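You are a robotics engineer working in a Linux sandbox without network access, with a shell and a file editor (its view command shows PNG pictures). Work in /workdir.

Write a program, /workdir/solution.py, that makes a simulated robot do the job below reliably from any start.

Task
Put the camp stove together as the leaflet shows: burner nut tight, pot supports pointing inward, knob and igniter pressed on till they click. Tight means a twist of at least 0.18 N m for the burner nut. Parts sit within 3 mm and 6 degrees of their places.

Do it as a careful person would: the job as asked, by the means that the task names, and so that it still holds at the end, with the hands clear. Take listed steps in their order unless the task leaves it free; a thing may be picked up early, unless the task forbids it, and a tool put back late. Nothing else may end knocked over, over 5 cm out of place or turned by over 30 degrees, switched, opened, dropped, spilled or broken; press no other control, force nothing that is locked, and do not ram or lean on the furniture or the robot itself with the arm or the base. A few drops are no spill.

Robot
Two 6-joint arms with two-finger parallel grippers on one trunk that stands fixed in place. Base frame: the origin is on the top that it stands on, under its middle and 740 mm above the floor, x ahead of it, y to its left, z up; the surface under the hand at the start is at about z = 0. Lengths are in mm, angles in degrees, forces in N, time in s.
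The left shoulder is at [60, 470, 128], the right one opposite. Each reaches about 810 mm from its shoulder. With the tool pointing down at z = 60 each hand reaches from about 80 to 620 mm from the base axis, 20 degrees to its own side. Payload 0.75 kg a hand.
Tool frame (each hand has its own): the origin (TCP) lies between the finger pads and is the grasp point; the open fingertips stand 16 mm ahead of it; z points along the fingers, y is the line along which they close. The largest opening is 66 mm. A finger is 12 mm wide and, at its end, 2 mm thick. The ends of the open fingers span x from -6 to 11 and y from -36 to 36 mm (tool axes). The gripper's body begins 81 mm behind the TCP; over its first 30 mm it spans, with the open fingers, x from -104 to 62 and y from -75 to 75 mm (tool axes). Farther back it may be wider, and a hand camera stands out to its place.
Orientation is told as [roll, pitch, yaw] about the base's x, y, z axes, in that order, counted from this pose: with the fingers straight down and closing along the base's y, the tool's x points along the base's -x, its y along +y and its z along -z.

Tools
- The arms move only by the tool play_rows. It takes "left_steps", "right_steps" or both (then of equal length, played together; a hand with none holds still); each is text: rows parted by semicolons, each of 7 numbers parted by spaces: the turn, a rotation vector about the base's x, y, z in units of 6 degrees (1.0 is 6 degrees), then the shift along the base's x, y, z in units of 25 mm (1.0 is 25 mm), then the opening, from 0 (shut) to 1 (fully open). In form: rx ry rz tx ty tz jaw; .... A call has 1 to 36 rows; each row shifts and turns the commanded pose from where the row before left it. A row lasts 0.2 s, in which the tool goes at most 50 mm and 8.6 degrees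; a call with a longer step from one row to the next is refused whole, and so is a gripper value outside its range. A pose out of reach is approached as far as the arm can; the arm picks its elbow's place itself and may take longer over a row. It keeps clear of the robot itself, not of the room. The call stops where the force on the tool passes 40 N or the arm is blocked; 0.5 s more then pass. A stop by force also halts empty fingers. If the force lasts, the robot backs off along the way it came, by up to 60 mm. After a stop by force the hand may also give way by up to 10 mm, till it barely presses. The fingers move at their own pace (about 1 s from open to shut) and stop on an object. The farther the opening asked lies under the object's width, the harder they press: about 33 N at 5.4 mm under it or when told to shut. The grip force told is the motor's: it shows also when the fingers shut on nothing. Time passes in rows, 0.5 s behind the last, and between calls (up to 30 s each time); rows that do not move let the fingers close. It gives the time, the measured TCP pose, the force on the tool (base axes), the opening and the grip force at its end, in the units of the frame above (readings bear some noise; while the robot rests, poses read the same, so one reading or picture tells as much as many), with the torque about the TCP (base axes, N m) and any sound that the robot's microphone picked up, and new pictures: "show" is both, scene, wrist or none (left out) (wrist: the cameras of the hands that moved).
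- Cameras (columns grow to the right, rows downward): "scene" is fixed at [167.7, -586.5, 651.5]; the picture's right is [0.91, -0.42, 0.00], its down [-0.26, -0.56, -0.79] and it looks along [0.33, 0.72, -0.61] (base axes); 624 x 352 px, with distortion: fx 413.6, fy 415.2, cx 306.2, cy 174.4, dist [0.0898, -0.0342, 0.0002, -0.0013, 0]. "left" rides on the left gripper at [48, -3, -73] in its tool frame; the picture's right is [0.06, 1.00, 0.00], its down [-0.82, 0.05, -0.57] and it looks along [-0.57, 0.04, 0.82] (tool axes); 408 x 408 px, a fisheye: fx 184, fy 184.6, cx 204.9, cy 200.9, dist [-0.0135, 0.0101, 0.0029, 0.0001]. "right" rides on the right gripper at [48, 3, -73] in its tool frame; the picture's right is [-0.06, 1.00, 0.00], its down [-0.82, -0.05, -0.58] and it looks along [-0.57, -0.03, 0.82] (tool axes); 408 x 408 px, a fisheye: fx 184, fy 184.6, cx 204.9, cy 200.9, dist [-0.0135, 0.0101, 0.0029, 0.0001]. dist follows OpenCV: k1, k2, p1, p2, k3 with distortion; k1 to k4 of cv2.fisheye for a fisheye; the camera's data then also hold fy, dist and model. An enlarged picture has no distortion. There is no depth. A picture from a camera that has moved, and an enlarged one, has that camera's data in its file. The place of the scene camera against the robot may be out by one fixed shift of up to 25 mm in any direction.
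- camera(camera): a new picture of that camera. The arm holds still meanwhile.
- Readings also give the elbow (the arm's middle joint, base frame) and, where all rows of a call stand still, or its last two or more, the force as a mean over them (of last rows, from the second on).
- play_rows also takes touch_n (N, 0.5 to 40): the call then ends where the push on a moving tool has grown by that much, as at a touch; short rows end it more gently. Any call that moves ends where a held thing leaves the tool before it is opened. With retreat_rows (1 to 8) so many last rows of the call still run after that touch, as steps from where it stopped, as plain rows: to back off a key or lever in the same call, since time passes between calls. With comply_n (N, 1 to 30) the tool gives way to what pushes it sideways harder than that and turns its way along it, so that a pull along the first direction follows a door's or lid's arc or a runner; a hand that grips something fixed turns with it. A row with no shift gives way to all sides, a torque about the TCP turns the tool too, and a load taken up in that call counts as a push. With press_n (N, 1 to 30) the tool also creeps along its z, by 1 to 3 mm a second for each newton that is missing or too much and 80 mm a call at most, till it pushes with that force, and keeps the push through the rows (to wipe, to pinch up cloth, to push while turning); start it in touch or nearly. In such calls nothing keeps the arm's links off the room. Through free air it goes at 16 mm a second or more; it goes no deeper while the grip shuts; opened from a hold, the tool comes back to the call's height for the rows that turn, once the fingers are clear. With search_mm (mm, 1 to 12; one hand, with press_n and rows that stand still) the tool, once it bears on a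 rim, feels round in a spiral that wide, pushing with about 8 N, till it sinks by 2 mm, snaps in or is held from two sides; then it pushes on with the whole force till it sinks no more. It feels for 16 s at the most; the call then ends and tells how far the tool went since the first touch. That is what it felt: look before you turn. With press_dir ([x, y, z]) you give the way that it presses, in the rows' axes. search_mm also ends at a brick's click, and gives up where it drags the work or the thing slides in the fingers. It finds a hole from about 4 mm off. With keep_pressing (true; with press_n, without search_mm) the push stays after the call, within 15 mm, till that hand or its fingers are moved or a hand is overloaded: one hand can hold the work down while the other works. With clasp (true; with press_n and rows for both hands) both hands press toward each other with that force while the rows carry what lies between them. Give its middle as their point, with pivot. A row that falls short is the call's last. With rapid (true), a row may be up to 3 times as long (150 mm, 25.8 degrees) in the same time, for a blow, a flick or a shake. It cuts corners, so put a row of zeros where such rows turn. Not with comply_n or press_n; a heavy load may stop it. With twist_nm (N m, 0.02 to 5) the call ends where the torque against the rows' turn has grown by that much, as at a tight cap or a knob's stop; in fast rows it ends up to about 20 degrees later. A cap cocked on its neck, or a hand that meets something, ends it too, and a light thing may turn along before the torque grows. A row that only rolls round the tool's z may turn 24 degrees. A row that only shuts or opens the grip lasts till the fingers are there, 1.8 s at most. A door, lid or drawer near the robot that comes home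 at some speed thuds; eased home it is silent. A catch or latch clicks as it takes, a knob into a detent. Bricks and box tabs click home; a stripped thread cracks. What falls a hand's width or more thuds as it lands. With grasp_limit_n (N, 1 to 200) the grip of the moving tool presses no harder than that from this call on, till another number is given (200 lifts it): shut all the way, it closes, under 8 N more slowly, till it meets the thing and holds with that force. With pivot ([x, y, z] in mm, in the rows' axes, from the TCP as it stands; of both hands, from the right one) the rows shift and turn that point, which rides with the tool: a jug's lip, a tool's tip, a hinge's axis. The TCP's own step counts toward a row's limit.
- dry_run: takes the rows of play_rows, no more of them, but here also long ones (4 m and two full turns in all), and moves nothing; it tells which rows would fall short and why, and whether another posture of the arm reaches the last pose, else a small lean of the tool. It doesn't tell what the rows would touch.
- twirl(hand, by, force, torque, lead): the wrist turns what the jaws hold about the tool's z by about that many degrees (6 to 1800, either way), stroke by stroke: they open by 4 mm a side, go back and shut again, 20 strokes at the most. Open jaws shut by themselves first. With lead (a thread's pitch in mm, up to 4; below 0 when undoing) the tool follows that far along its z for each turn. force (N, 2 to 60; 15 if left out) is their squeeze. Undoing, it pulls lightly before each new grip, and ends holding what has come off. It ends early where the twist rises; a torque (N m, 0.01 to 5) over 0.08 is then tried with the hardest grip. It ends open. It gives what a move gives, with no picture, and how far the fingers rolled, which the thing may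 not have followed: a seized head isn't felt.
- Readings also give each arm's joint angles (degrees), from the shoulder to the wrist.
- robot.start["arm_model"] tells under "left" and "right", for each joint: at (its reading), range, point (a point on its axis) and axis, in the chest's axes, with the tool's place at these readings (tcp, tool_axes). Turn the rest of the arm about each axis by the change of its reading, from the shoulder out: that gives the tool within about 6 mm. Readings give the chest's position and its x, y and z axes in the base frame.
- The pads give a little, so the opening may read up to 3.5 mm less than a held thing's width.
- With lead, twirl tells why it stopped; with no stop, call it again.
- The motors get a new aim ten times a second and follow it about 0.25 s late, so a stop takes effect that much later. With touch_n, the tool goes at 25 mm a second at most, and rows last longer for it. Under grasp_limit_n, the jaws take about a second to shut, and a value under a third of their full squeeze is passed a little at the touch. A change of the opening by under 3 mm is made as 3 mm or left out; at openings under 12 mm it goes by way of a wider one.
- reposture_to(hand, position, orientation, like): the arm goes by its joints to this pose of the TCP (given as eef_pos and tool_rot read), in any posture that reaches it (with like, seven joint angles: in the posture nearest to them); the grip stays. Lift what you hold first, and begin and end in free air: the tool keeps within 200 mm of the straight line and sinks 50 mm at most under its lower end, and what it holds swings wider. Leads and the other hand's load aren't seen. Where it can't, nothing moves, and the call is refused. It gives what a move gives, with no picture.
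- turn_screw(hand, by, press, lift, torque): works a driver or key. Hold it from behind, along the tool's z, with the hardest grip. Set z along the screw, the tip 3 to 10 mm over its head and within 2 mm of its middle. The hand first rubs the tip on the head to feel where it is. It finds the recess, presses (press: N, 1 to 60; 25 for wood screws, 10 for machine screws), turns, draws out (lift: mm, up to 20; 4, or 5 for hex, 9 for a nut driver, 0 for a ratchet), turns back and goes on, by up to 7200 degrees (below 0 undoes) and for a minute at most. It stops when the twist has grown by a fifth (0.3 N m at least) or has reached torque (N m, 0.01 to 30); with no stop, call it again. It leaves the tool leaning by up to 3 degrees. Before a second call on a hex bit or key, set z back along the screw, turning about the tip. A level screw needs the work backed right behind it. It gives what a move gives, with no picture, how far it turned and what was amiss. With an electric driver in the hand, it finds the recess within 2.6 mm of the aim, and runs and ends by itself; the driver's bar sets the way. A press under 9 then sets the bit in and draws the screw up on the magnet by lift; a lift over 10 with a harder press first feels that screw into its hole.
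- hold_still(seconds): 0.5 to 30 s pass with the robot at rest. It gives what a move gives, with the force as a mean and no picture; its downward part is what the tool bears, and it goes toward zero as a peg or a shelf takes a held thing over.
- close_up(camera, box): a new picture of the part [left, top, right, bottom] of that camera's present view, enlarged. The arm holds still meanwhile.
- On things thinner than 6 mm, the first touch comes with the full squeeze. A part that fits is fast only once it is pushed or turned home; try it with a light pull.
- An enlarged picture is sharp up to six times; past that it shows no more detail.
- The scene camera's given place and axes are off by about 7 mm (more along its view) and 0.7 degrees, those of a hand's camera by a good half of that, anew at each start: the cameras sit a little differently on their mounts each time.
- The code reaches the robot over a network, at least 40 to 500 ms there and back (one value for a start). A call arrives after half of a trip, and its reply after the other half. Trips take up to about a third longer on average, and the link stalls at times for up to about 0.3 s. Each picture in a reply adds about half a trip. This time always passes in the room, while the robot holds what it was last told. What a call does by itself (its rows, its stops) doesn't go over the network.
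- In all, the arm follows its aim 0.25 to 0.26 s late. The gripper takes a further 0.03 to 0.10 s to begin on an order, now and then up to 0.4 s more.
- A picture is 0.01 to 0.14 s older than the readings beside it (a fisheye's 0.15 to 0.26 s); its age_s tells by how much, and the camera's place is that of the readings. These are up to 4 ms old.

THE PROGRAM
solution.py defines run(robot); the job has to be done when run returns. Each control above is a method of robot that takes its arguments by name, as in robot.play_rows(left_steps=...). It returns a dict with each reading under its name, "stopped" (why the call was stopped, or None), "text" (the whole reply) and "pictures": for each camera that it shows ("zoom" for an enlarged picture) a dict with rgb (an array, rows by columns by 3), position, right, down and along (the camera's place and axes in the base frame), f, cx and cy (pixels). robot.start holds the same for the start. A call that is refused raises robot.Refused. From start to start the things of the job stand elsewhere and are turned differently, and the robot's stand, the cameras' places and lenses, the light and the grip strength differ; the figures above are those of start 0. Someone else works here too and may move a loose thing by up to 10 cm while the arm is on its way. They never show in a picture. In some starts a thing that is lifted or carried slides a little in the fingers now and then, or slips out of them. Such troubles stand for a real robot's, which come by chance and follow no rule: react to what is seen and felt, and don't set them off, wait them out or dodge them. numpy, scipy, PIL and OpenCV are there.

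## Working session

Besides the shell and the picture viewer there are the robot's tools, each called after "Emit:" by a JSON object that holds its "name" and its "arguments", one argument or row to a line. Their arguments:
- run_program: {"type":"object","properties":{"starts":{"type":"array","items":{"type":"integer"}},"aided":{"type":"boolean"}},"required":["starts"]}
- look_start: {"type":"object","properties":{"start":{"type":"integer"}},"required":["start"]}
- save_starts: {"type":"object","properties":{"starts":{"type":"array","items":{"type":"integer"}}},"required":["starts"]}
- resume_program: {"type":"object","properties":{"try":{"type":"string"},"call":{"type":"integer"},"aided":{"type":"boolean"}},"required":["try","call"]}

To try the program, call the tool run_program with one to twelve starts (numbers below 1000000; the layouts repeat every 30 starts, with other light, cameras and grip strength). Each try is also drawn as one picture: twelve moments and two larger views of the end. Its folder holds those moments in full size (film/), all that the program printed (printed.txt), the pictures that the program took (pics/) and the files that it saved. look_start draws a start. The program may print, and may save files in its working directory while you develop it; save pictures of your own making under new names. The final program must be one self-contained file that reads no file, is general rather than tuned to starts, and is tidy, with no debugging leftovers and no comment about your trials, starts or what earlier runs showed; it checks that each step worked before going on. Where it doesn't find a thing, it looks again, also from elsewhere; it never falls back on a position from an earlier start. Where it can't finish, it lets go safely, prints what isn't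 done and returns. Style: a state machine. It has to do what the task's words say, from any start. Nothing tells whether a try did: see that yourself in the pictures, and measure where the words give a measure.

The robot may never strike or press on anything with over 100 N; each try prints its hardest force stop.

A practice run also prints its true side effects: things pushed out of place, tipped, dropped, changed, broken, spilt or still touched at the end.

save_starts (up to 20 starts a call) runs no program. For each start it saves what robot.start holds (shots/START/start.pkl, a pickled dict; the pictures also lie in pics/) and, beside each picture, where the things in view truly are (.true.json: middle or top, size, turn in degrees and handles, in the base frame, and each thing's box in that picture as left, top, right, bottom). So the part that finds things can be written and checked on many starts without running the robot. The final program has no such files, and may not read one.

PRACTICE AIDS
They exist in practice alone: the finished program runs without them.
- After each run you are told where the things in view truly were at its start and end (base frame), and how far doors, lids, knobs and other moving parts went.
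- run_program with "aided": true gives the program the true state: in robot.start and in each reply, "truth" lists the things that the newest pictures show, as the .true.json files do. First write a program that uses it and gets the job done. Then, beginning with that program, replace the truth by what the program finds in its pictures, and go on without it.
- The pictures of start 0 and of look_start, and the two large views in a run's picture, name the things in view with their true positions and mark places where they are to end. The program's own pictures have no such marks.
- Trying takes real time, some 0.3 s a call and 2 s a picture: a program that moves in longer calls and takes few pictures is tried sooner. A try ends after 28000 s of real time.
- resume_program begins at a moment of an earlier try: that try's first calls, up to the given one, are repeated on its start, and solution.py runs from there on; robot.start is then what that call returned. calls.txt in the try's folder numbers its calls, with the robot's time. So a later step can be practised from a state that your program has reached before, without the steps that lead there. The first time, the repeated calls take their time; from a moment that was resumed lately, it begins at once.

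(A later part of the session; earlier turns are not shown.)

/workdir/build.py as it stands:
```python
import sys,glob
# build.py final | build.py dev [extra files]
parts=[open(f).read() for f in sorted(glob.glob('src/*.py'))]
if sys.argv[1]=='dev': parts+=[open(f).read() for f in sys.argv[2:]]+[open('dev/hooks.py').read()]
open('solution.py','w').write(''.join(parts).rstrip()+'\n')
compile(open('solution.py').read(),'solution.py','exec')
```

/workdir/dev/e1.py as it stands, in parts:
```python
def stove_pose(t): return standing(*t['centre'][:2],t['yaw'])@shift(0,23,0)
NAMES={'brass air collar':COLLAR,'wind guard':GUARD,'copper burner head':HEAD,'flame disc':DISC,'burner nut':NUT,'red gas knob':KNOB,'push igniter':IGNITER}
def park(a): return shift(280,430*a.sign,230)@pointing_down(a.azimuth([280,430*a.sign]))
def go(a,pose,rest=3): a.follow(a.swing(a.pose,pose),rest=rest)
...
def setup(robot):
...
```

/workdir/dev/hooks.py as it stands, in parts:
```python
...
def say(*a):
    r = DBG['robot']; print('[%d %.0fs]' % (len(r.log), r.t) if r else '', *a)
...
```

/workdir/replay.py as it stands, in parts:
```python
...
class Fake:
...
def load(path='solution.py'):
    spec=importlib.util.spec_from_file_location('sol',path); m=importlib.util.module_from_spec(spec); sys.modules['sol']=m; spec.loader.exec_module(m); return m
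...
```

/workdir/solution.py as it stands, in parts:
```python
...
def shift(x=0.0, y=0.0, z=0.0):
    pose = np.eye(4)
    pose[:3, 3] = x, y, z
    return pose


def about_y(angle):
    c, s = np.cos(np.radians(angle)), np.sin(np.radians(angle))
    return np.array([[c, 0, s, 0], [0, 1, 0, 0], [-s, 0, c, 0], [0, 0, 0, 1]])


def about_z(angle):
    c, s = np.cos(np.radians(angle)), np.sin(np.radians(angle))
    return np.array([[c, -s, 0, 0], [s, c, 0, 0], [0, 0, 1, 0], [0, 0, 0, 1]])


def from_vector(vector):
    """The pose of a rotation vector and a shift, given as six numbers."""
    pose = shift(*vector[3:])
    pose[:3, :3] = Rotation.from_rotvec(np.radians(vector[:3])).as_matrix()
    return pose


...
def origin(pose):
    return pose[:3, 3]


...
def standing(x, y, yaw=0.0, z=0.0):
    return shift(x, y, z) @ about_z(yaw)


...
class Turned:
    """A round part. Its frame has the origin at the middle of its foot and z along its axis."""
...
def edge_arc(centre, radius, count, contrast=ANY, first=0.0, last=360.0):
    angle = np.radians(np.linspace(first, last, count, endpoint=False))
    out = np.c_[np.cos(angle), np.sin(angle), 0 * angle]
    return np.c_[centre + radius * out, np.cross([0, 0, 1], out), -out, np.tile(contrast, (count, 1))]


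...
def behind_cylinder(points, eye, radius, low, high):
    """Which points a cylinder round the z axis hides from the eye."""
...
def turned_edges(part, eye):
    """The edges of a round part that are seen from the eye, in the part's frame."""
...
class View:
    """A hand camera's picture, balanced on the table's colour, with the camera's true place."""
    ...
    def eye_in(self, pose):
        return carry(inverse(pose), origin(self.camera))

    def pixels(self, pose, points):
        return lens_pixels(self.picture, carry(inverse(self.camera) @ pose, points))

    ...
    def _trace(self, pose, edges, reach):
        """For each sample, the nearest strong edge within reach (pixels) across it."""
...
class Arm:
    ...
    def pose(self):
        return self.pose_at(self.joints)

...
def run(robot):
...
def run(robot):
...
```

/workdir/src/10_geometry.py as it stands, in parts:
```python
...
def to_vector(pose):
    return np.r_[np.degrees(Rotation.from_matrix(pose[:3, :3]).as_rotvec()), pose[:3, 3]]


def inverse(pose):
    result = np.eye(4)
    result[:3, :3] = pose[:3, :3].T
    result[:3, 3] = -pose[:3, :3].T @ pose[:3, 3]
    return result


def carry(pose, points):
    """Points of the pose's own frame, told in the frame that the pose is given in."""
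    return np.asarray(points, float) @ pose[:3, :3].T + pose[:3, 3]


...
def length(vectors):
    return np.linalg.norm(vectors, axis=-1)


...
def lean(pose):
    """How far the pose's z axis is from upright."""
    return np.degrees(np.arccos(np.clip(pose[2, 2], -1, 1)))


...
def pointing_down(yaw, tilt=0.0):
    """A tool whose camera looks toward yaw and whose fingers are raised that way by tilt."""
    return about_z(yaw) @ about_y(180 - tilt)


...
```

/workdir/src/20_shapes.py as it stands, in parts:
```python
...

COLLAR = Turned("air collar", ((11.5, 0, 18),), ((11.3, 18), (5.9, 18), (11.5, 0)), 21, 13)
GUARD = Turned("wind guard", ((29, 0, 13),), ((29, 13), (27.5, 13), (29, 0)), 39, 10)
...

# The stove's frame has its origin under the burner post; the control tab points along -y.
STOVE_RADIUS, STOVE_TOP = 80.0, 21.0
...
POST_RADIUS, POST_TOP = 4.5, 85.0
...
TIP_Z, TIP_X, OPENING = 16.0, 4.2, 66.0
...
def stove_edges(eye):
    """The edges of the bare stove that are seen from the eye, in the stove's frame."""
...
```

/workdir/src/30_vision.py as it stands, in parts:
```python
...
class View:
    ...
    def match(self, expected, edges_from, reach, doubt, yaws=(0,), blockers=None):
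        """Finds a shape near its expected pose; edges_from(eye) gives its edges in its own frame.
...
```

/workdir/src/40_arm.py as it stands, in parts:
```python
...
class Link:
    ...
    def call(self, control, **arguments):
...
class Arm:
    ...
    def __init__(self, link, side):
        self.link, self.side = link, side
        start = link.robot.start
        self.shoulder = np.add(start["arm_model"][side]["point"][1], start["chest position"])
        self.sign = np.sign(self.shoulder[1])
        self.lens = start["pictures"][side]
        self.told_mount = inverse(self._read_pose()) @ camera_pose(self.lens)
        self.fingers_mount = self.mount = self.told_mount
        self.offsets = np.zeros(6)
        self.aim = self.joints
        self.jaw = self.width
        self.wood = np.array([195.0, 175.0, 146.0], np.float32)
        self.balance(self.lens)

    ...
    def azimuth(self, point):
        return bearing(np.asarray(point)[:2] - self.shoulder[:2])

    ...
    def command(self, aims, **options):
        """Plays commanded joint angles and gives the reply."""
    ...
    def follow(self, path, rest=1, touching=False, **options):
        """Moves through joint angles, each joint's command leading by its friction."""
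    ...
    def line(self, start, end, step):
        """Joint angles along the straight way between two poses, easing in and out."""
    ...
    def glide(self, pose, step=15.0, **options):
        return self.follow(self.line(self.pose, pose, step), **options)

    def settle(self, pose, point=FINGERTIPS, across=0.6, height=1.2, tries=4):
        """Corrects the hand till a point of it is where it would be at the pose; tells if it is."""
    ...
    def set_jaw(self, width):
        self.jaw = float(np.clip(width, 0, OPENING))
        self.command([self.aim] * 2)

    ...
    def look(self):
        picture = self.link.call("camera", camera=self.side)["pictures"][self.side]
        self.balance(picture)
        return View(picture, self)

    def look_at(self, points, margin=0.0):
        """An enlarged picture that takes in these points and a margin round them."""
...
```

View /workdir/t/m.png

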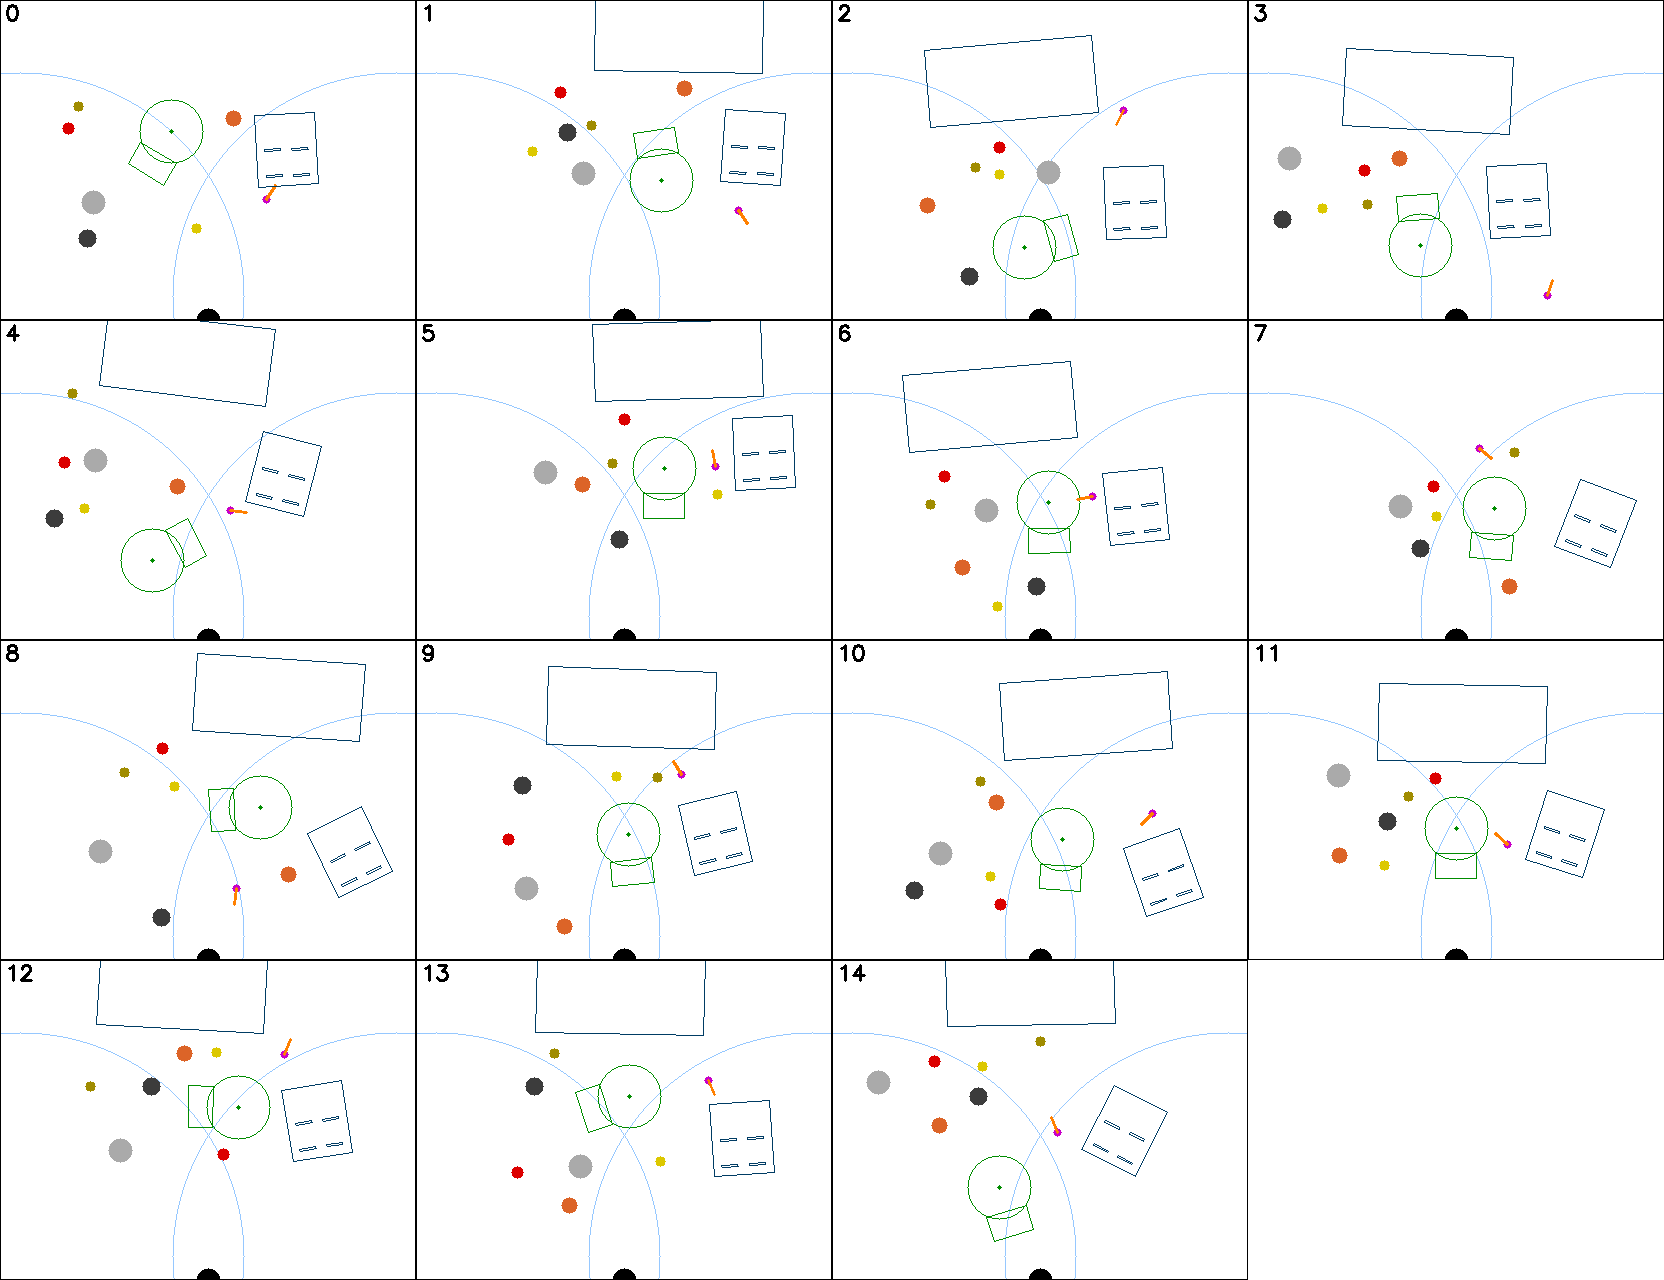

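```bash
cd /workdir && cat > dims.py <<'EOF'
import os,sys,numpy as np,cv2,replay
os.environ['REPLAY']='1'
m=replay.load('runs/006_start11/solution.py'); rec=[]
orig=m.View.match
def hook(self,*a,**k):
    r=orig(self,*a,**k); rec.append((self,a[0],r)); return r
m.View.match=hook; m.say=lambda *a:None
try: m.run(replay.Fake('runs/006_start11'))
except replay.End: pass
globals().update({k:v for k,v in vars(m).items() if not k.startswith('__')})
rec=rec[10:]
def fit(views,name,solids,circles,free,poses,rot=False):
    circles=np.array(circles,float)
    for span in (6,4,3,2,2):
        data=[]
        for v,p in zip(views,poses):
            eye=v.eye_in(p); L=[]
            for i,(r,z) in enumerate(circles):
                e=edge_arc((0,0,z),r,72); keep=np.ones(72,bool)
                for R,lo,hi in solids: keep&=~behind_cylinder(e[:,:3],eye,R-.5,lo+.6,hi-.6)
                e=e[keep]
                if not len(e): continue
                ok,marks,n=v._trace(p,e,span); L.append((i,e[ok,6:9],marks,n))
            data.append(L)
        def res(x):
            c=circles.copy(); c.ravel()[free]=x[:len(free)]; out=[]
            for k,(v,p,L) in enumerate(zip(views,poses,data)):
                d=x[len(free)+6*k:len(free)+6*k+6]; P=p@from_vector(d); out.append(d[:3]/(30 if rot else .05))
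                for i,inw,marks,n in L: out.append(((v.pixels(P,-inw*c[i,0]+[0,0,c[i,1]])-marks)*n).sum(1))
            return np.concatenate(out)
        f=least_squares(res,np.r_[circles.ravel()[free],np.zeros(6*len(views))],loss='cauchy',f_scale=span*.25)
        circles.ravel()[free]=f.x[:len(free)]; poses=[p@from_vector(f.x[len(free)+6*k:len(free)+6*k+6]) for k,p in enumerate(poses)]
    print(name,circles.tolist() and circles.round(2).tolist(),[origin(p).round(1).tolist() for p in poses],'med',np.median(abs(f.fun)).round(2))
    ims=[]
    for v,p in list(zip(views,poses))[1:]:
        im=cv2.resize(v.picture['rgb'],None,fx=3,fy=3,interpolation=cv2.INTER_CUBIC); im=(255*(im/255.)**.7).astype(np.uint8)
        for r,z in circles:
            for u in v.pixels(p,edge_arc((0,0,z),r,40)[:,:3]): cv2.circle(im,tuple(int(round(x)) for x in (u+.5)*3-.5),2,(0,255,255),-1)
        c=((v.pixels(p,[[0,0,circles[:,1].max()/2]])[0])*3).astype(int); x0,y0=np.clip(c-400,0,1224-800); ims.append(cv2.resize(im[y0:y0+800,x0:x0+800],(520,520),interpolation=cv2.INTER_AREA))
    return ims
def start(k,s):
    out=[]
    for v,e,r in rec[3*k:3*k+3]:
        eye=origin(v.camera); out.append(shift(*(eye+(origin(r.pose)-eye)*s))@about_z(0))
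    return [x[0] for x in rec[3*k:3*k+3]],out
ims=[]
for k,name,s,sol,cir,free in ((0,'collar',12/11.5,[(12,0,18)],[(12,17.5),(11.5,18),(6.1,18),(4.8,16.6),(12,.4)],[1,2,4,6,7,9]),
    (1,'guard',1,[(29,0,2),(29,0,13)][:1],[(29,13),(27.5,13),(4.8,2)],[2,4,5]),
    (2,'head',19/18,[(19,0,23)],[(19,22.5),(18.5,23),(6.1,23),(4.8,21.6),(19,.4)],[1,2,4,6,7,9]),
    (3,'disc',23/22,[(23,0,9)],[(23,8.6),(22.6,9),(6.1,9),(4.8,7.6),(23,.4)],[1,2,4,6,7,9]),
    (4,'nut',13/12.5,[(13,0,12)],[(13,11.3),(12.3,12),(5.5,12),(4.2,10.6),(13,.4)],[1,2,4,6,7,9]),
    (5,'knob',1,[(15,0,17)],[(15,17),(13,19),(15,0.3)],[1,2,5])):
    v,p=start(k,s); ims+=fit(v,name,sol,cir,free,p)[:1]
v=[x[0] for x in rec[18:21]]
P=[]
ign=Turned('i',((6,0,15),(10,15,28),(7,28,33)),((4.3,0),(6,2),(6,15),(10,15),(10,28),(7,33)))
for vv in v:
    e=standing(300,-131,138-90,10)@about_y(90)@shift(z=-16.5)
    r=orig(vv,e,lambda eye:turned_edges(ign,eye),(12,14,14),(6,1,.01,10,10,10),blockers=()); print(r.share,origin(r.pose@shift(z=16.5)),r.pose[:3,2]); P.append(r.pose)
ims+=fit(v,'ign',ign.solids,ign.circles,[0,2,3,4,5,7,9,10],P,True)
ims+=[ims[0]*0]
cv2.imwrite('t/m.png',np.vstack([np.hstack(ims[i:i+3]) for i in (0,3,6)])[...,::-1])
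EOF
python3 dims.py
```

```text
cpu 7 s
collar [[12.0, 17.97], [11.99, 18.0], [6.37, 18.0], [-54823839.75, -108700696.25], [12.0, -0.84]] [[249.2, 176.8, -5.2], [249.0, 176.3, -4.2], [251.4, 173.3, -4.8]] med 0.15
guard [[29.0, 13.0], [27.42, 13.0], [4.91, 2.97]] [[473.1, 294.0, -1.1], [473.2, 293.8, -1.3], [473.4, 293.8, -1.7]] med 0.07
head [[19.0, 23.0], [18.99, 23.0], [6.28, 23.0], [-11.68, 31.23], [19.0, -1.4]] [[273.8, 290.1, -3.1], [273.8, 289.6, -3.2], [275.4, 288.5, -3.0]] med 0.2
disc [[23.0, 8.99], [22.99, 9.0], [6.2, 9.0], [457.68, -762.5], [23.0, -0.24]] [[357.7, 170.4, -1.7], [357.6, 170.4, -1.2], [359.1, 169.1, -2.6]] med 0.22
nut [[13.0, 11.97], [12.99, 12.0], [5.74, 12.0], [-350894.88, -150046.92], [13.0, -1.2]] [[423.8, 116.6, -6.6], [423.8, 116.6, -5.2], [426.3, 114.2, -5.3]] med 0.14Traceback (most recent call last):
  File "/workdir/dims.py", line 53, in <module>
    v,p=start(k,s); ims+=fit(v,name,sol,cir,free,p)[:1]
                         ~~~^^^^^^^^^^^^^^^^^^^^^^^
  File "/workdir/dims.py", line 38, in fit
    for u in v.pixels(p,edge_arc((0,0,z),r,40)[:,:3]): cv2.circle(im,tuple(int(round(x)) for x in (u+.5)*3-.5),2,(0,255,255),-1)
                                                       ~~~~~~~~~~^^^^^^^^^^^^^^^^^^^^^^^^^^^^^^^^^^^^^^^^^^^^^^^^^^^^^^^^^^^^^^^
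cv2.error: OpenCV(4.12.0) :-1: error: (-5:Bad argument) in function 'circle'
> Overload resolution failed:
>  - Can't parse 'center'. Sequence item with index 0 has a wrong type
>  - Can't parse 'center'. Sequence item with index 0 has a wrong type
```

View /workdir/t/m.png

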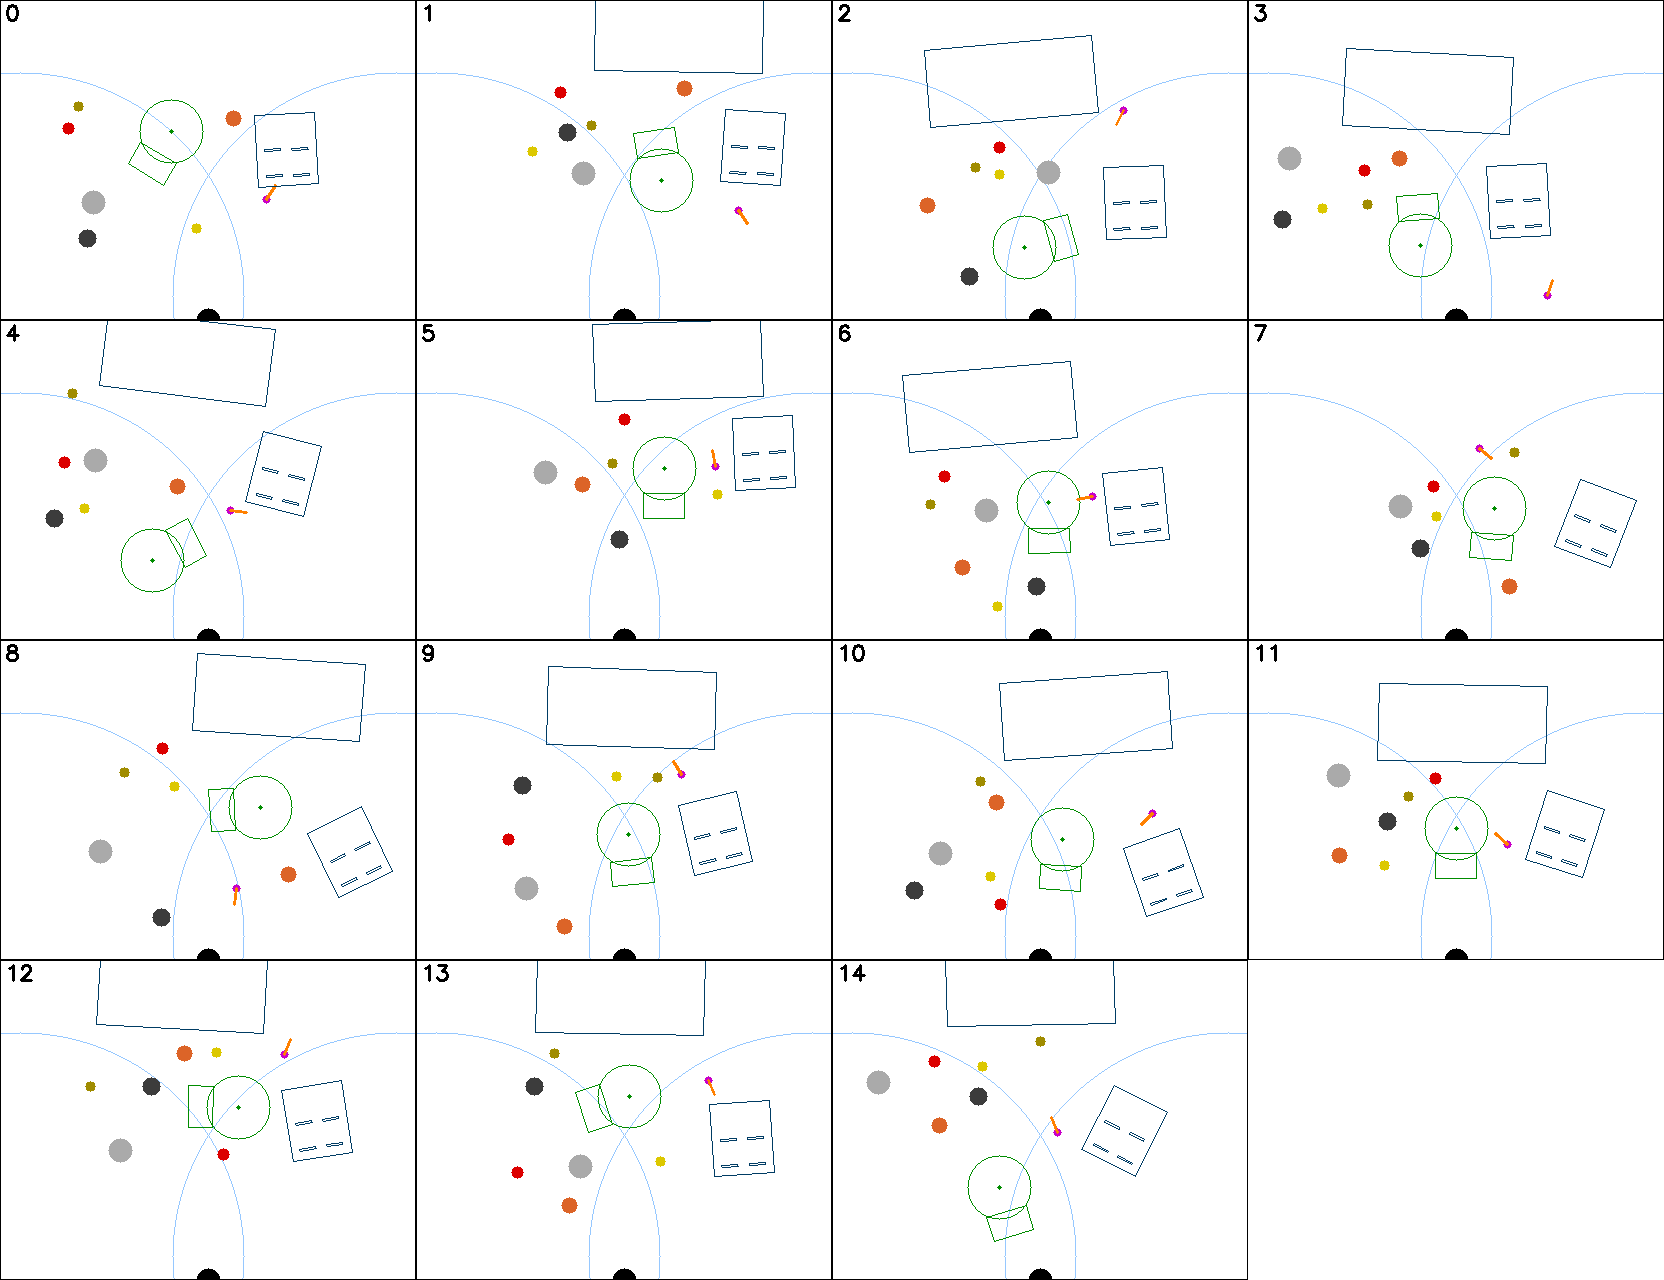

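```bash
cd /workdir && python3 - <<'EOF'
s=open('dims.py').read()
s=s.replace("out.append(d[:3]/(30 if rot else .05))","out.append(d[:3]/(30 if rot else .05)); out.append([(origin(P@shift(z=16.5))[2]-(8.7 if rot else 15.2))*3])")
i=s.index("for k,name,s,sol"); j=s.index("    v,p=start(k,s)")
s=s[:i]+"""for k,name,s,sol,cir,free in ((0,'collar',1.03,[(11.7,0,18)],[(11.6,18),(6.1,18),(11.8,0)],[0,2,4]),
    (1,'guard',1,[(29,0,2)],[(29,13),(27.5,13),(4.8,3)],[0,2,4,5]),
    (2,'head',1.035,[(18.7,0,23)],[(18.5,23),(6.1,23),(18.8,0)],[0,2,4]),
    (3,'disc',1.04,[(22.8,0,9)],[(22.7,9),(6.1,9),(23,0)],[0,2,4]),
    (4,'nut',1.03,[(12.7,0,12)],[(12.5,12),(5.5,12),(12.8,0)],[0,2,4]),
    (5,'knob',1,[(15,0,17)],[(15,17),(13,19),(15,0)],[0,1,2,4])):
"""+s[j:]
s=s.replace("for span in (6,4,3,2,2)","for span in (4,3,2,2)")
open('dims.py','w').write(s)
EOF
python3 dims.py
```

```text
cpu 8 s
collar [[11.33, 18.0], [6.02, 18.0], [11.56, 0.0]] [[246.6, 179.6, 3.7], [246.5, 179.4, 1.9], [245.4, 181.8, 1.7]] med 0.14
guard [[29.01, 13.0], [27.43, 13.0], [4.91, 2.97]] [[473.1, 294.0, -1.2], [473.3, 293.7, -1.3], [473.5, 293.8, -1.8]] med 0.07
head [[18.04, 23.0], [5.98, 23.0], [18.2, 0.0]] [[270.8, 292.2, 3.8], [270.6, 292.0, 2.3], [268.5, 293.8, 2.0]] med 0.11
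disc [[22.74, 9.0], [6.17, 9.0], [23.04, 0.0]] [[357.7, 170.5, -1.4], [357.7, 170.3, -1.2], [358.5, 169.7, -2.0]] med 0.19
nut [[12.13, 12.0], [5.36, 12.0], [12.38, 0.0]] [[419.6, 120.0, 5.0], [419.6, 119.9, 3.1], [417.5, 122.2, 2.3]] med 0.14
knob [[14.8, 16.97], [12.83, 19.0], [14.72, 0.0]] [[464.0, 49.7, 1.4], [463.9, 49.7, 0.5], [462.9, 51.0, -0.1]] med 0.13
0.5510004453768574 [ 300.76 -130.71    8.51] [ 0.68  0.74 -0.  ]
0.5958736802411818 [ 300.47 -130.83    9.3 ] [ 0.68  0.73 -0.01]
0.7344193169133617 [ 300.62 -131.25    9.54] [0.68 0.74 0.  ]
ign [[4.51, 0.0], [5.99, 1.54], [6.08, 13.93], [10.0, 14.03], [10.0, 27.09], [6.16, 33.0]] [[289.9, -142.5, 9.3], [289.8, -142.4, 9.5], [289.2, -143.7, 10.5]] med 0.13
```

View /workdir/t/m.png

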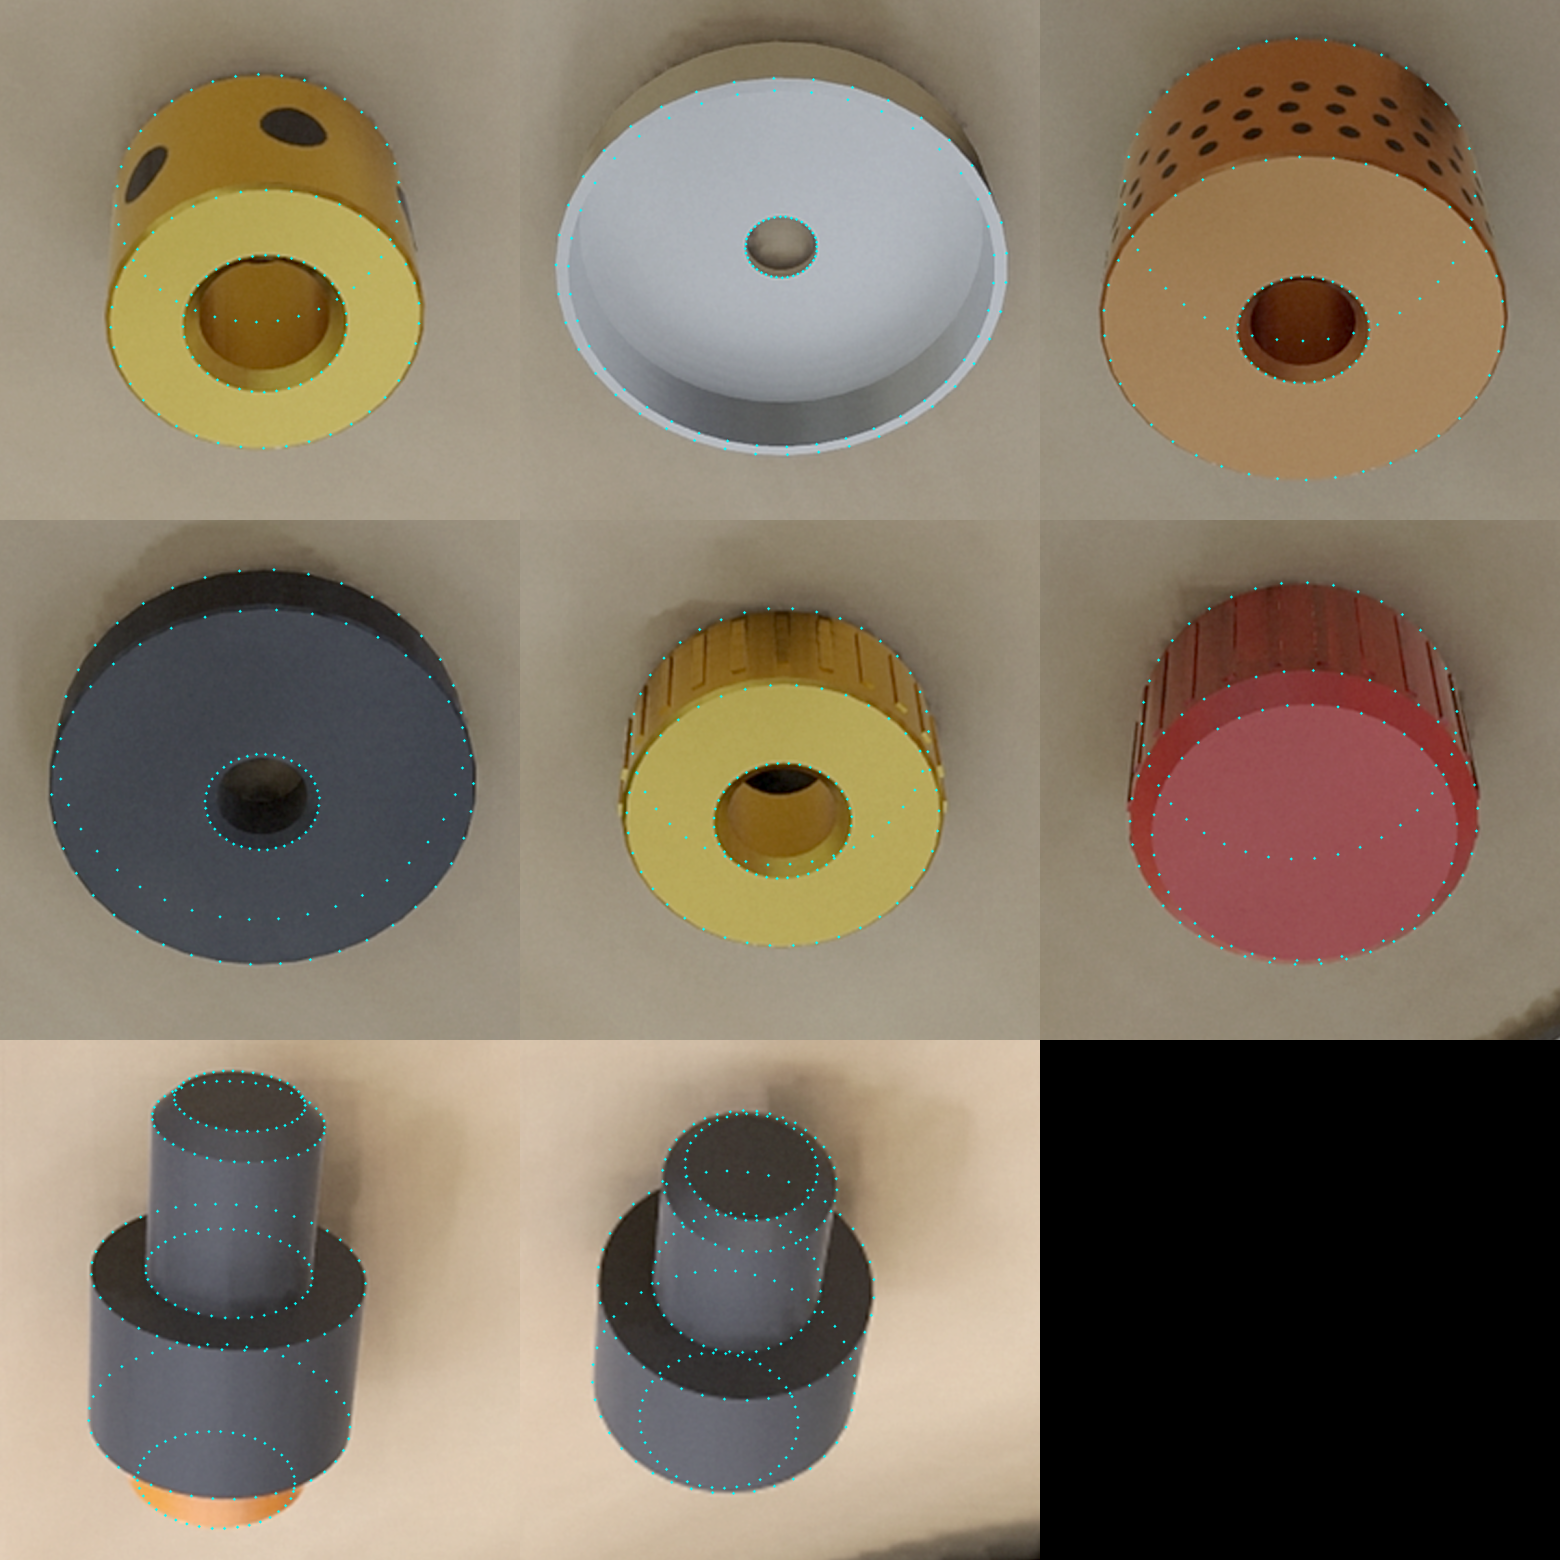

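```bash
cd /workdir && python3 - <<'EOF'
s=open('dims.py').read()
s=s.replace("out.append(d[:3]/(30 if rot else .05)); out.append([(origin(P@shift(z=16.5))[2]-(8.7 if rot else 15.2))*3])","out.append(d[:3]/30)")
i=s.index("for k,name,s,sol"); j=s.index("    v,p=start(k,s)")
s=s[:i]+"""for k,name,s,sol,cir,free in ((0,'collar',1.035,[(11.9,0,18)],[(11.7,18),(6.2,18),(12,0)],[0,2]),
    (1,'guard',1,[(29,0,2)],[(29,13),(27.5,13),(4.8,3)],[2,4,5]),
    (2,'head',1.04,[(18.9,0,23)],[(18.7,23),(6.2,23),(19,0)],[0,2]),
    (3,'disc',1.04,[(22.9,0,9)],[(22.7,9),(6.2,9),(23,0)],[0,2]),
    (4,'nut',1.04,[(12.9,0,12)],[(12.7,12),(5.6,12),(13,0)],[0,2]),
    (5,'knob',1,[(15,0,17)],[(15,17),(13,19),(15,0)],[1,2,4])):
"""+s[j:]
s=s.replace("'med',","[to_vector(p)[:2].round(1).tolist() for p in poses],'med',")
open('dims.py','w').write(s)
EOF
python3 dims.py
```

```text
cpu 7 s
collar [[11.62, 18.0], [6.17, 18.0], [12.0, 0.0]] [[247.9, 178.2, -0.4], [247.8, 177.9, -0.9], [245.9, 181.1, 1.1]] [[-0.1, -0.2], [-0.1, -0.2], [0.3, 0.1]] med 0.13
guard [[29.0, 13.0], [27.41, 13.0], [4.91, 3.0]] [[473.0, 294.0, -1.0], [473.2, 293.8, -1.2], [473.3, 293.8, -1.7]] [[0.0, 0.2], [0.0, 0.2], [0.1, 0.1]] med 0.07
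head [[19.25, 23.0], [6.26, 23.0], [19.0, 0.0]] [[273.2, 290.6, -2.6], [272.8, 290.4, -2.2], [264.2, 297.5, 4.9]] [[0.8, 0.8], [0.7, 1.5], [1.2, 0.7]] med 0.22
disc [[22.87, 9.0], [6.17, 9.0], [23.0, 0.0]] [[357.5, 170.6, -1.2], [357.4, 170.5, -0.8], [357.9, 170.3, -1.4]] [[0.7, 1.0], [0.6, 1.0], [0.4, 0.3]] med 0.18
nut [[12.64, 12.0], [5.53, 12.0], [13.0, 0.0]] [[420.1, 119.6, 3.7], [422.0, 118.0, -1.6], [419.3, 120.5, 0.6]] [[-0.4, -0.3], [-0.0, 0.1], [0.5, 0.5]] med 0.26
knob [[15.0, 16.95], [13.0, 19.0], [14.95, 0.0]] [[464.8, 49.0, -0.5], [464.7, 49.0, -1.0], [462.4, 51.5, 0.3]] [[-0.1, 0.1], [-0.0, 0.1], [0.1, 0.1]] med 0.15
0.5510004453768574 [ 300.76 -130.71    8.51] [ 0.68  0.74 -0.  ]
0.5958736802411818 [ 300.47 -130.83    9.3 ] [ 0.68  0.73 -0.01]
0.7344193169133617 [ 300.62 -131.25    9.54] [0.68 0.74 0.  ]
ign [[4.52, 0.0], [5.99, 1.55], [6.08, 13.92], [10.0, 14.02], [10.0, 27.06], [6.12, 33.0]] [[289.9, -142.5, 9.4], [289.8, -142.5, 9.5], [288.5, -144.7, 11.4]] [[-36.9, 84.3], [-36.9, 84.3], [-39.5, 83.4]] med 0.14
```

```bash
cd /workdir && python3 - <<'EOF'
s=open('src/20_shapes.py').read()
i=s.index('COLLAR = Turned'); j=s.index("# The stove's frame")
s=s[:i]+'''COLLAR = Turned("air collar", ((12, 0, 18),), ((11.65, 18), (6.17, 18), (12, 0.2)), 21, 13)
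GUARD = Turned("wind guard", ((29, 0, 13),), ((29, 13), (27.4, 13), (29, 0)), 39, 10)
HEAD = Turned("burner head", ((19, 0, 23),), ((18.7, 23), (6.2, 23), (19, 0.2)), 42, 10)
DISC = Turned("flame disc", ((23, 0, 9),), ((22.75, 9), (6.17, 9), (23, 0.2)), 65, 7.5)
NUT = Turned("burner nut", ((13, 0, 12),), ((12.65, 12), (5.55, 12), (13, 0.2)), 74, 10)
KNOB = Turned("gas knob", ((15, 0, 17),), ((13, 19), (15, 17), (15, 0)), 22, 13)
IGNITER = Turned("igniter", ((6, 1.5, 14), (10, 14, 27), (6.5, 27, 33)),
                 ((4.5, 0), (6, 1.5), (10, 14), (10, 27), (6.5, 33)), 6.5)

'''+s[j:]
open('src/20_shapes.py','w').write(s)
s=open('src/40_arm.py').read()
s=s.replace("self.jaw = self.width\n","self.jaw = OPENING\n")
open('src/40_arm.py','w').write(s)
EOF
cat > dev/e3.py <<'EOF'
def rd(a): r=a.link.readings; return 'F',np.array(r[a.side+'_force']),'T',np.array(r[a.side+'_wrist_torque']),'w',r[a.side+'_width'],r[a.side+'_grasp_force']
def tr(robot,name):
    t=robot.truth[name]; return name,t['centre'],t['yaw'],t['tilt']
def see_part(a,part,p,reach,doubt,margin=8):
    v=a.look_at(carry(p,[0,0,part.height*.6]),part.radius+margin+reach[0])
    return v,v.match(p,lambda eye:turned_edges(part,eye),reach,doubt,blockers=())
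def pick(robot,a,part,p,x=3.0,tilt=0):
    yaw=a.azimuth(origin(p))
    def grasp(p): return shift(*origin(p))@shift(z=part.height-part.bite)@pointing_down(yaw,tilt)@shift(-x,0,-TIP_Z)
    a.jaw=min(66,2*part.radius+16)
    go(a,shift(z=130)@grasp(p),0); a.glide(shift(z=60)@grasp(p),rest=3)
    v,m=see_part(a,part,p,(14,14,6),(.5,.5,.01,10,10,5)); p=standing(*origin(m.pose)[:2],0,origin(m.pose)[2]); say(part.name,'hover %.2f'%m.share,origin(p))
    a.glide(shift(z=part.bite+7)@grasp(p),rest=3)
    v,m=see_part(a,part,p,(4,4,3),(.5,.5,.01,4,4,3)); p=standing(*origin(m.pose)[:2],0,origin(m.pose)[2]); say(part.name,'pre %.2f'%m.share,origin(p))
    a.glide(grasp(p),step=5,rest=2); say(' at',origin(a.pose)-origin(grasp(p))); ok=a.settle(grasp(p),across=.8 if part is NUT else 1.5); say(' settled',ok,origin(a.pose)-origin(grasp(p)))
    a.set_jaw(0); say(' shut',*rd(a)); held=inverse(a.pose)@p
    a.glide(shift(z=125-origin(a.pose)[2])@a.pose,rest=3); say(' lifted',*rd(a))
    v,m=see_part(a,part,a.pose@held,(4,4,4),(3,3,.01,4,4,4)); h=inverse(v.tool)@m.pose
    say(' in hand %.2f'%m.share,origin(h),'exp',origin(held),'axis',h[:3,2]); return h
def near_stove(a,stove,part,held,fitted):
    pts=carry(stove,stove_edges(np.array([0,0,300.]))[:,:3]); v=a.look_at(pts,0)
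    bl=[(stove@shift(z=q.seat),q.radius+1,0,q.height+1) for q in fitted]
    if held is not None: bl.append((v.tool@held,part.radius+1,-1,part.height+1))
    m=v.match(stove,stove_edges,(6,6,5),(2,2,3,6,6,6),(0,),bl); return v,m
def place(robot,a,part,held,stove,fitted,target=np.eye(4),top=POST_TOP):
    yaw=a.azimuth(origin(stove)); ref=pointing_down(yaw)
    def tool(st,z):
        P=st@target@shift(z=z); T=P@inverse(held)
        best=min(np.arange(-180,180,1.),key=lambda k:length(to_vector(P@about_z(k)@inverse(held)@inverse(ref))[:3]))
        return P@about_z(best)@inverse(held)
    go(a,tool(stove,POST_TOP+25),3)
    v,m=near_stove(a,stove,part,held,fitted); stove=m.pose; say(' stove %.2f %d'%(m.share,m.found),origin(stove),to_vector(stove)[:2],lean(stove))
    a.glide(tool(stove,top+4),step=8,rest=3)
    for k in range(4):
        v,m=near_stove(a,stove,part,held,fitted); stove=m.pose
        e=inverse(stove@target)@a.pose@held; say(' near %.2f %d'%(m.share,m.found),origin(e),'lean %.1f'%lean(e),'stove',origin(stove),'lean %.1f'%lean(stove))
        if length(origin(e)[:2])<.8: break
        a.settle(tool(stove,top+4),held,across=.6,height=2.5)
    z1=max(top-8,part.seat)
    a.glide(tool(stove,z1),step=2.5,rest=2,touching=True); e=inverse(stove@target)@a.pose@held; say(' entered',origin(e),*rd(a))
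    if z1>part.seat:
        a.follow(a.line(tool(stove,z1),tool(stove,part.seat-1),5),rest=2,touching=True); e=inverse(stove@target)@a.pose@held; say(' down',origin(e),*rd(a))
    return stove,tool
def let_go(robot,a,part,stove,fitted,target=np.eye(4)):
    a.set_jaw(2*part.radius+12); a.command([a.aim]); a.aim=a.joints
    a.glide(shift(z=125-origin(a.pose)[2])@a.pose,rest=3)
    v,m=near_stove(a,stove,part,None,fitted+[part]); stove=m.pose
    v,m=see_part(a,part,stove@target@shift(z=part.seat),(3,3,8),(2,2,.01,3,3,8)); e=inverse(stove@target)@m.pose; say(' seated %.2f'%m.share,origin(e),'lean %.1f'%lean(e),'stove',origin(stove))
    return stove
def run(robot):
    link,arms,cal,stove=setup(robot)
    off=np.r_[origin(stove)[:2]-origin(stove_pose(robot.truth['camp stove base']))[:2],0]
    fitted=[]; a=arms[0]
    for name,part in list(NAMES.items())[:5]:
        p=standing(*(robot.truth[name]['centre']+off)[:2])
        held=pick(robot,a,part,p,x=0 if part is NUT else 3)
        stove,tool=place(robot,a,part,held,stove,fitted)
        if part is NUT:
            for k in range(3):
                r=link.call('twirl',hand=a.side,by=720,force=15,torque=.25,lead=1.25); say('twirl',origin(a.pose),*rd(a)); a.look()
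                say(*tr(robot,name),*tr(robot,'camp stove base'))
            a.aim=a.joints
        stove=let_go(robot,a,part,stove,fitted); fitted.append(part); say(*tr(robot,name),*tr(robot,'camp stove base'))
    go(a,park(a))
EOF
python3 build.py dev dev/e1.py dev/e3.py
```

```text
(no output)
```

Emit:
{"name": "run_program", "arguments": {
  "starts": [11],
  "aided": true
}}

```text
start 11: the program ran to its end; ended at 384 s after 148 calls; force stops 1, the hardest at 48 N; side effects: none; picture: runs/007_start11/film.png
truly, at the start (base frame, mm): camp stove base middle [307.0, 0.0, 43.0], turned -90.0 degrees; brass air collar middle [236.0, 179.0, 9.0], turned -125.0 degrees; wind guard middle [462.0, 295.0, 7.0], turned 63.0 degrees; copper burner head middle [261.0, 292.0, 12.0], turned 34.0 degrees; flame disc middle [346.0, 172.0, 5.0], turned 48.0 degrees; pot support middle [263.0, -220.0, 43.0], turned 72.0 degrees; pot support middle [242.0, -284.0, 43.0], turned -108.0 degrees; pot support middle [325.0, -240.0, 43.0], turned 72.0 degrees; pot support middle [304.0, -304.0, 43.0], turned -108.0 degrees; burner nut middle [410.0, 120.0, 6.0], turned -40.0 degrees; red gas knob middle [453.0, 51.0, 10.0], turned 102.0 degrees; push igniter middle [290.0, -129.0, 10.0], turned 138.0 degrees; slotted wooden block middle [314.0, -272.0, 10.0], turned -108.0 degrees; leaflet middle [591.0, -16.0, 133.0], turned -91.0 degrees
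truly, at the end (base frame, mm): camp stove base middle [307.0, 1.0, 43.0], turned -90.0 degrees; brass air collar middle [205.0, 225.0, 9.0], turned -126.0 degrees; wind guard middle [330.0, 1.0, 29.0], turned 26.0 degrees; copper burner head middle [330.0, 0.0, 37.0], turned 14.0 degrees; flame disc middle [330.0, 0.0, 53.0], turned 34.0 degrees; pot support middle [263.0, -220.0, 43.0], turned 72.0 degrees; pot support middle [242.0, -284.0, 43.0], turned -108.0 degrees; pot support middle [325.0, -240.0, 43.0], turned 72.0 degrees; pot support middle [304.0, -304.0, 43.0], turned -108.0 degrees; burner nut middle [330.0, 1.0, 86.0], turned -55.0 degrees; red gas knob middle [453.0, 51.0, 10.0], turned 102.0 degrees; push igniter middle [290.0, -129.0, 10.0], turned 138.0 degrees; slotted wooden block middle [314.0, -272.0, 10.0], turned -108.0 degrees; spare gas cartridge middle [650.0, -520.0, 51.0], turned -69.0 degrees
 T [0.19 0.02 0.04] w 23.8 32.9
[126 195s]    <play_rows> None stops so far: 1, the hardest at 48 N
[126 195s]  lifted F [ 1.4 -1.7 -5.1] T [-0.2  -0.12  0.02] w 23.8 32.9
[127 195s]  in hand 0.97 [-0.43  0.16 17.38] exp [-0.33 -0.62 17.73] axis [ 0.  0. -1.]
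[128 197s]    <play_rows> None stops so far: 1, the hardest at 48 N
[129 197s]  stove 0.93 186 [341.57  -1.07   0.06] [-0.03  0.1 ] 0.0919084057169571
[130 200s]    <play_rows> None stops so far: 1, the hardest at 48 N
[131 200s]  near 0.92 194 [-0.93 -0.42 88.83] lean 0.0 stove [341.58  -0.88   0.24] lean 0.0
[132 201s]    <play_rows> None stops so far: 1, the hardest at 48 N
[133 201s]  near 0.92 194 [-0.07  0.39 89.52] lean 0.3 stove [341.49  -1.08   0.06] lean 0.1
[134 204s]    <play_rows> None stops so far: 1, the hardest at 48 N
[134 204s]  entered [ 0.06 -0.57 81.42] F [  6.  -10.2   5.3] T [0.25 0.18 0.02] w 23.8 33.2
[135 205s]    <play_rows> None stops so far: 1, the hardest at 48 N
[135 205s]  down [ 0.12 -0.47 81.56] F [ 2.5 -2.7 14.4] T [0.23 0.1  0.  ] w 23.8 33.4
[136 274s]    <twirl> None stops so far: 1, the hardest at 48 N | fingers rolled: 487.0 | strokes: 7
[136 274s] twirl [340.93  -0.84 105.76] F [-2.1  3.7 -1.2] T [-0.09 -0.04  0.02] w 58.2 0.1
[137 274s] burner nut [330.0, 1.0, 87.0] -177.0 0 camp stove base [307.0, 1.0, 43.0] -90.0 0
[138 302s]    <twirl> the arm has no room for the strokes stops so far: 1, the hardest at 48 N | fingers rolled: 3.0 | strokes: 3 | stopped: the arm has no room for the strokes
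[138 302s] twirl [341.04  -0.43 106.07] F [0.1 0.3 0.7] T [ 0.02 -0.03 -0.03] w 24.8 16.4
[139 302s] burner nut [330.0, 1.0, 87.0] -177.0 0 camp stove base [307.0, 1.0, 43.0] -90.0 0
[140 368s]    <twirl> None stops so far: 1, the hardest at 48 N | fingers rolled: 235.0 | strokes: 5
[140 368s] twirl [338.89  -2.05 106.11] F [ 0.1 -0.5  0.3] T [0.07 0.06 0.  ] w 39.2 0.1
[141 368s] burner nut [330.0, 1.0, 86.0] -55.0 0 camp stove base [307.0, 1.0, 43.0] -90.0 0
[142 369s]    <play_rows> None stops so far: 1, the hardest at 48 N
[143 370s]    <play_rows> None stops so far: 1, the hardest at 48 N
[144 371s]    <play_rows> None stops so far: 1, the hardest at 48 N
[146 371s]  seated 0.72 [ 0.12 -0.14 79.69] lean 0.3 stove [341.75  -2.81  -0.16]
[146 371s] burner nut [330.0, 1.0, 86.0] -55.0 0 camp stove base [307.0, 1.0, 43.0] -90.0 0
[147 380s]    <play_rows> None stops so far: 1, the hardest at 48 N
[148 384s]    <play_rows> None stops so far: 1, the hardest at 48 N
cpu 10 s
```

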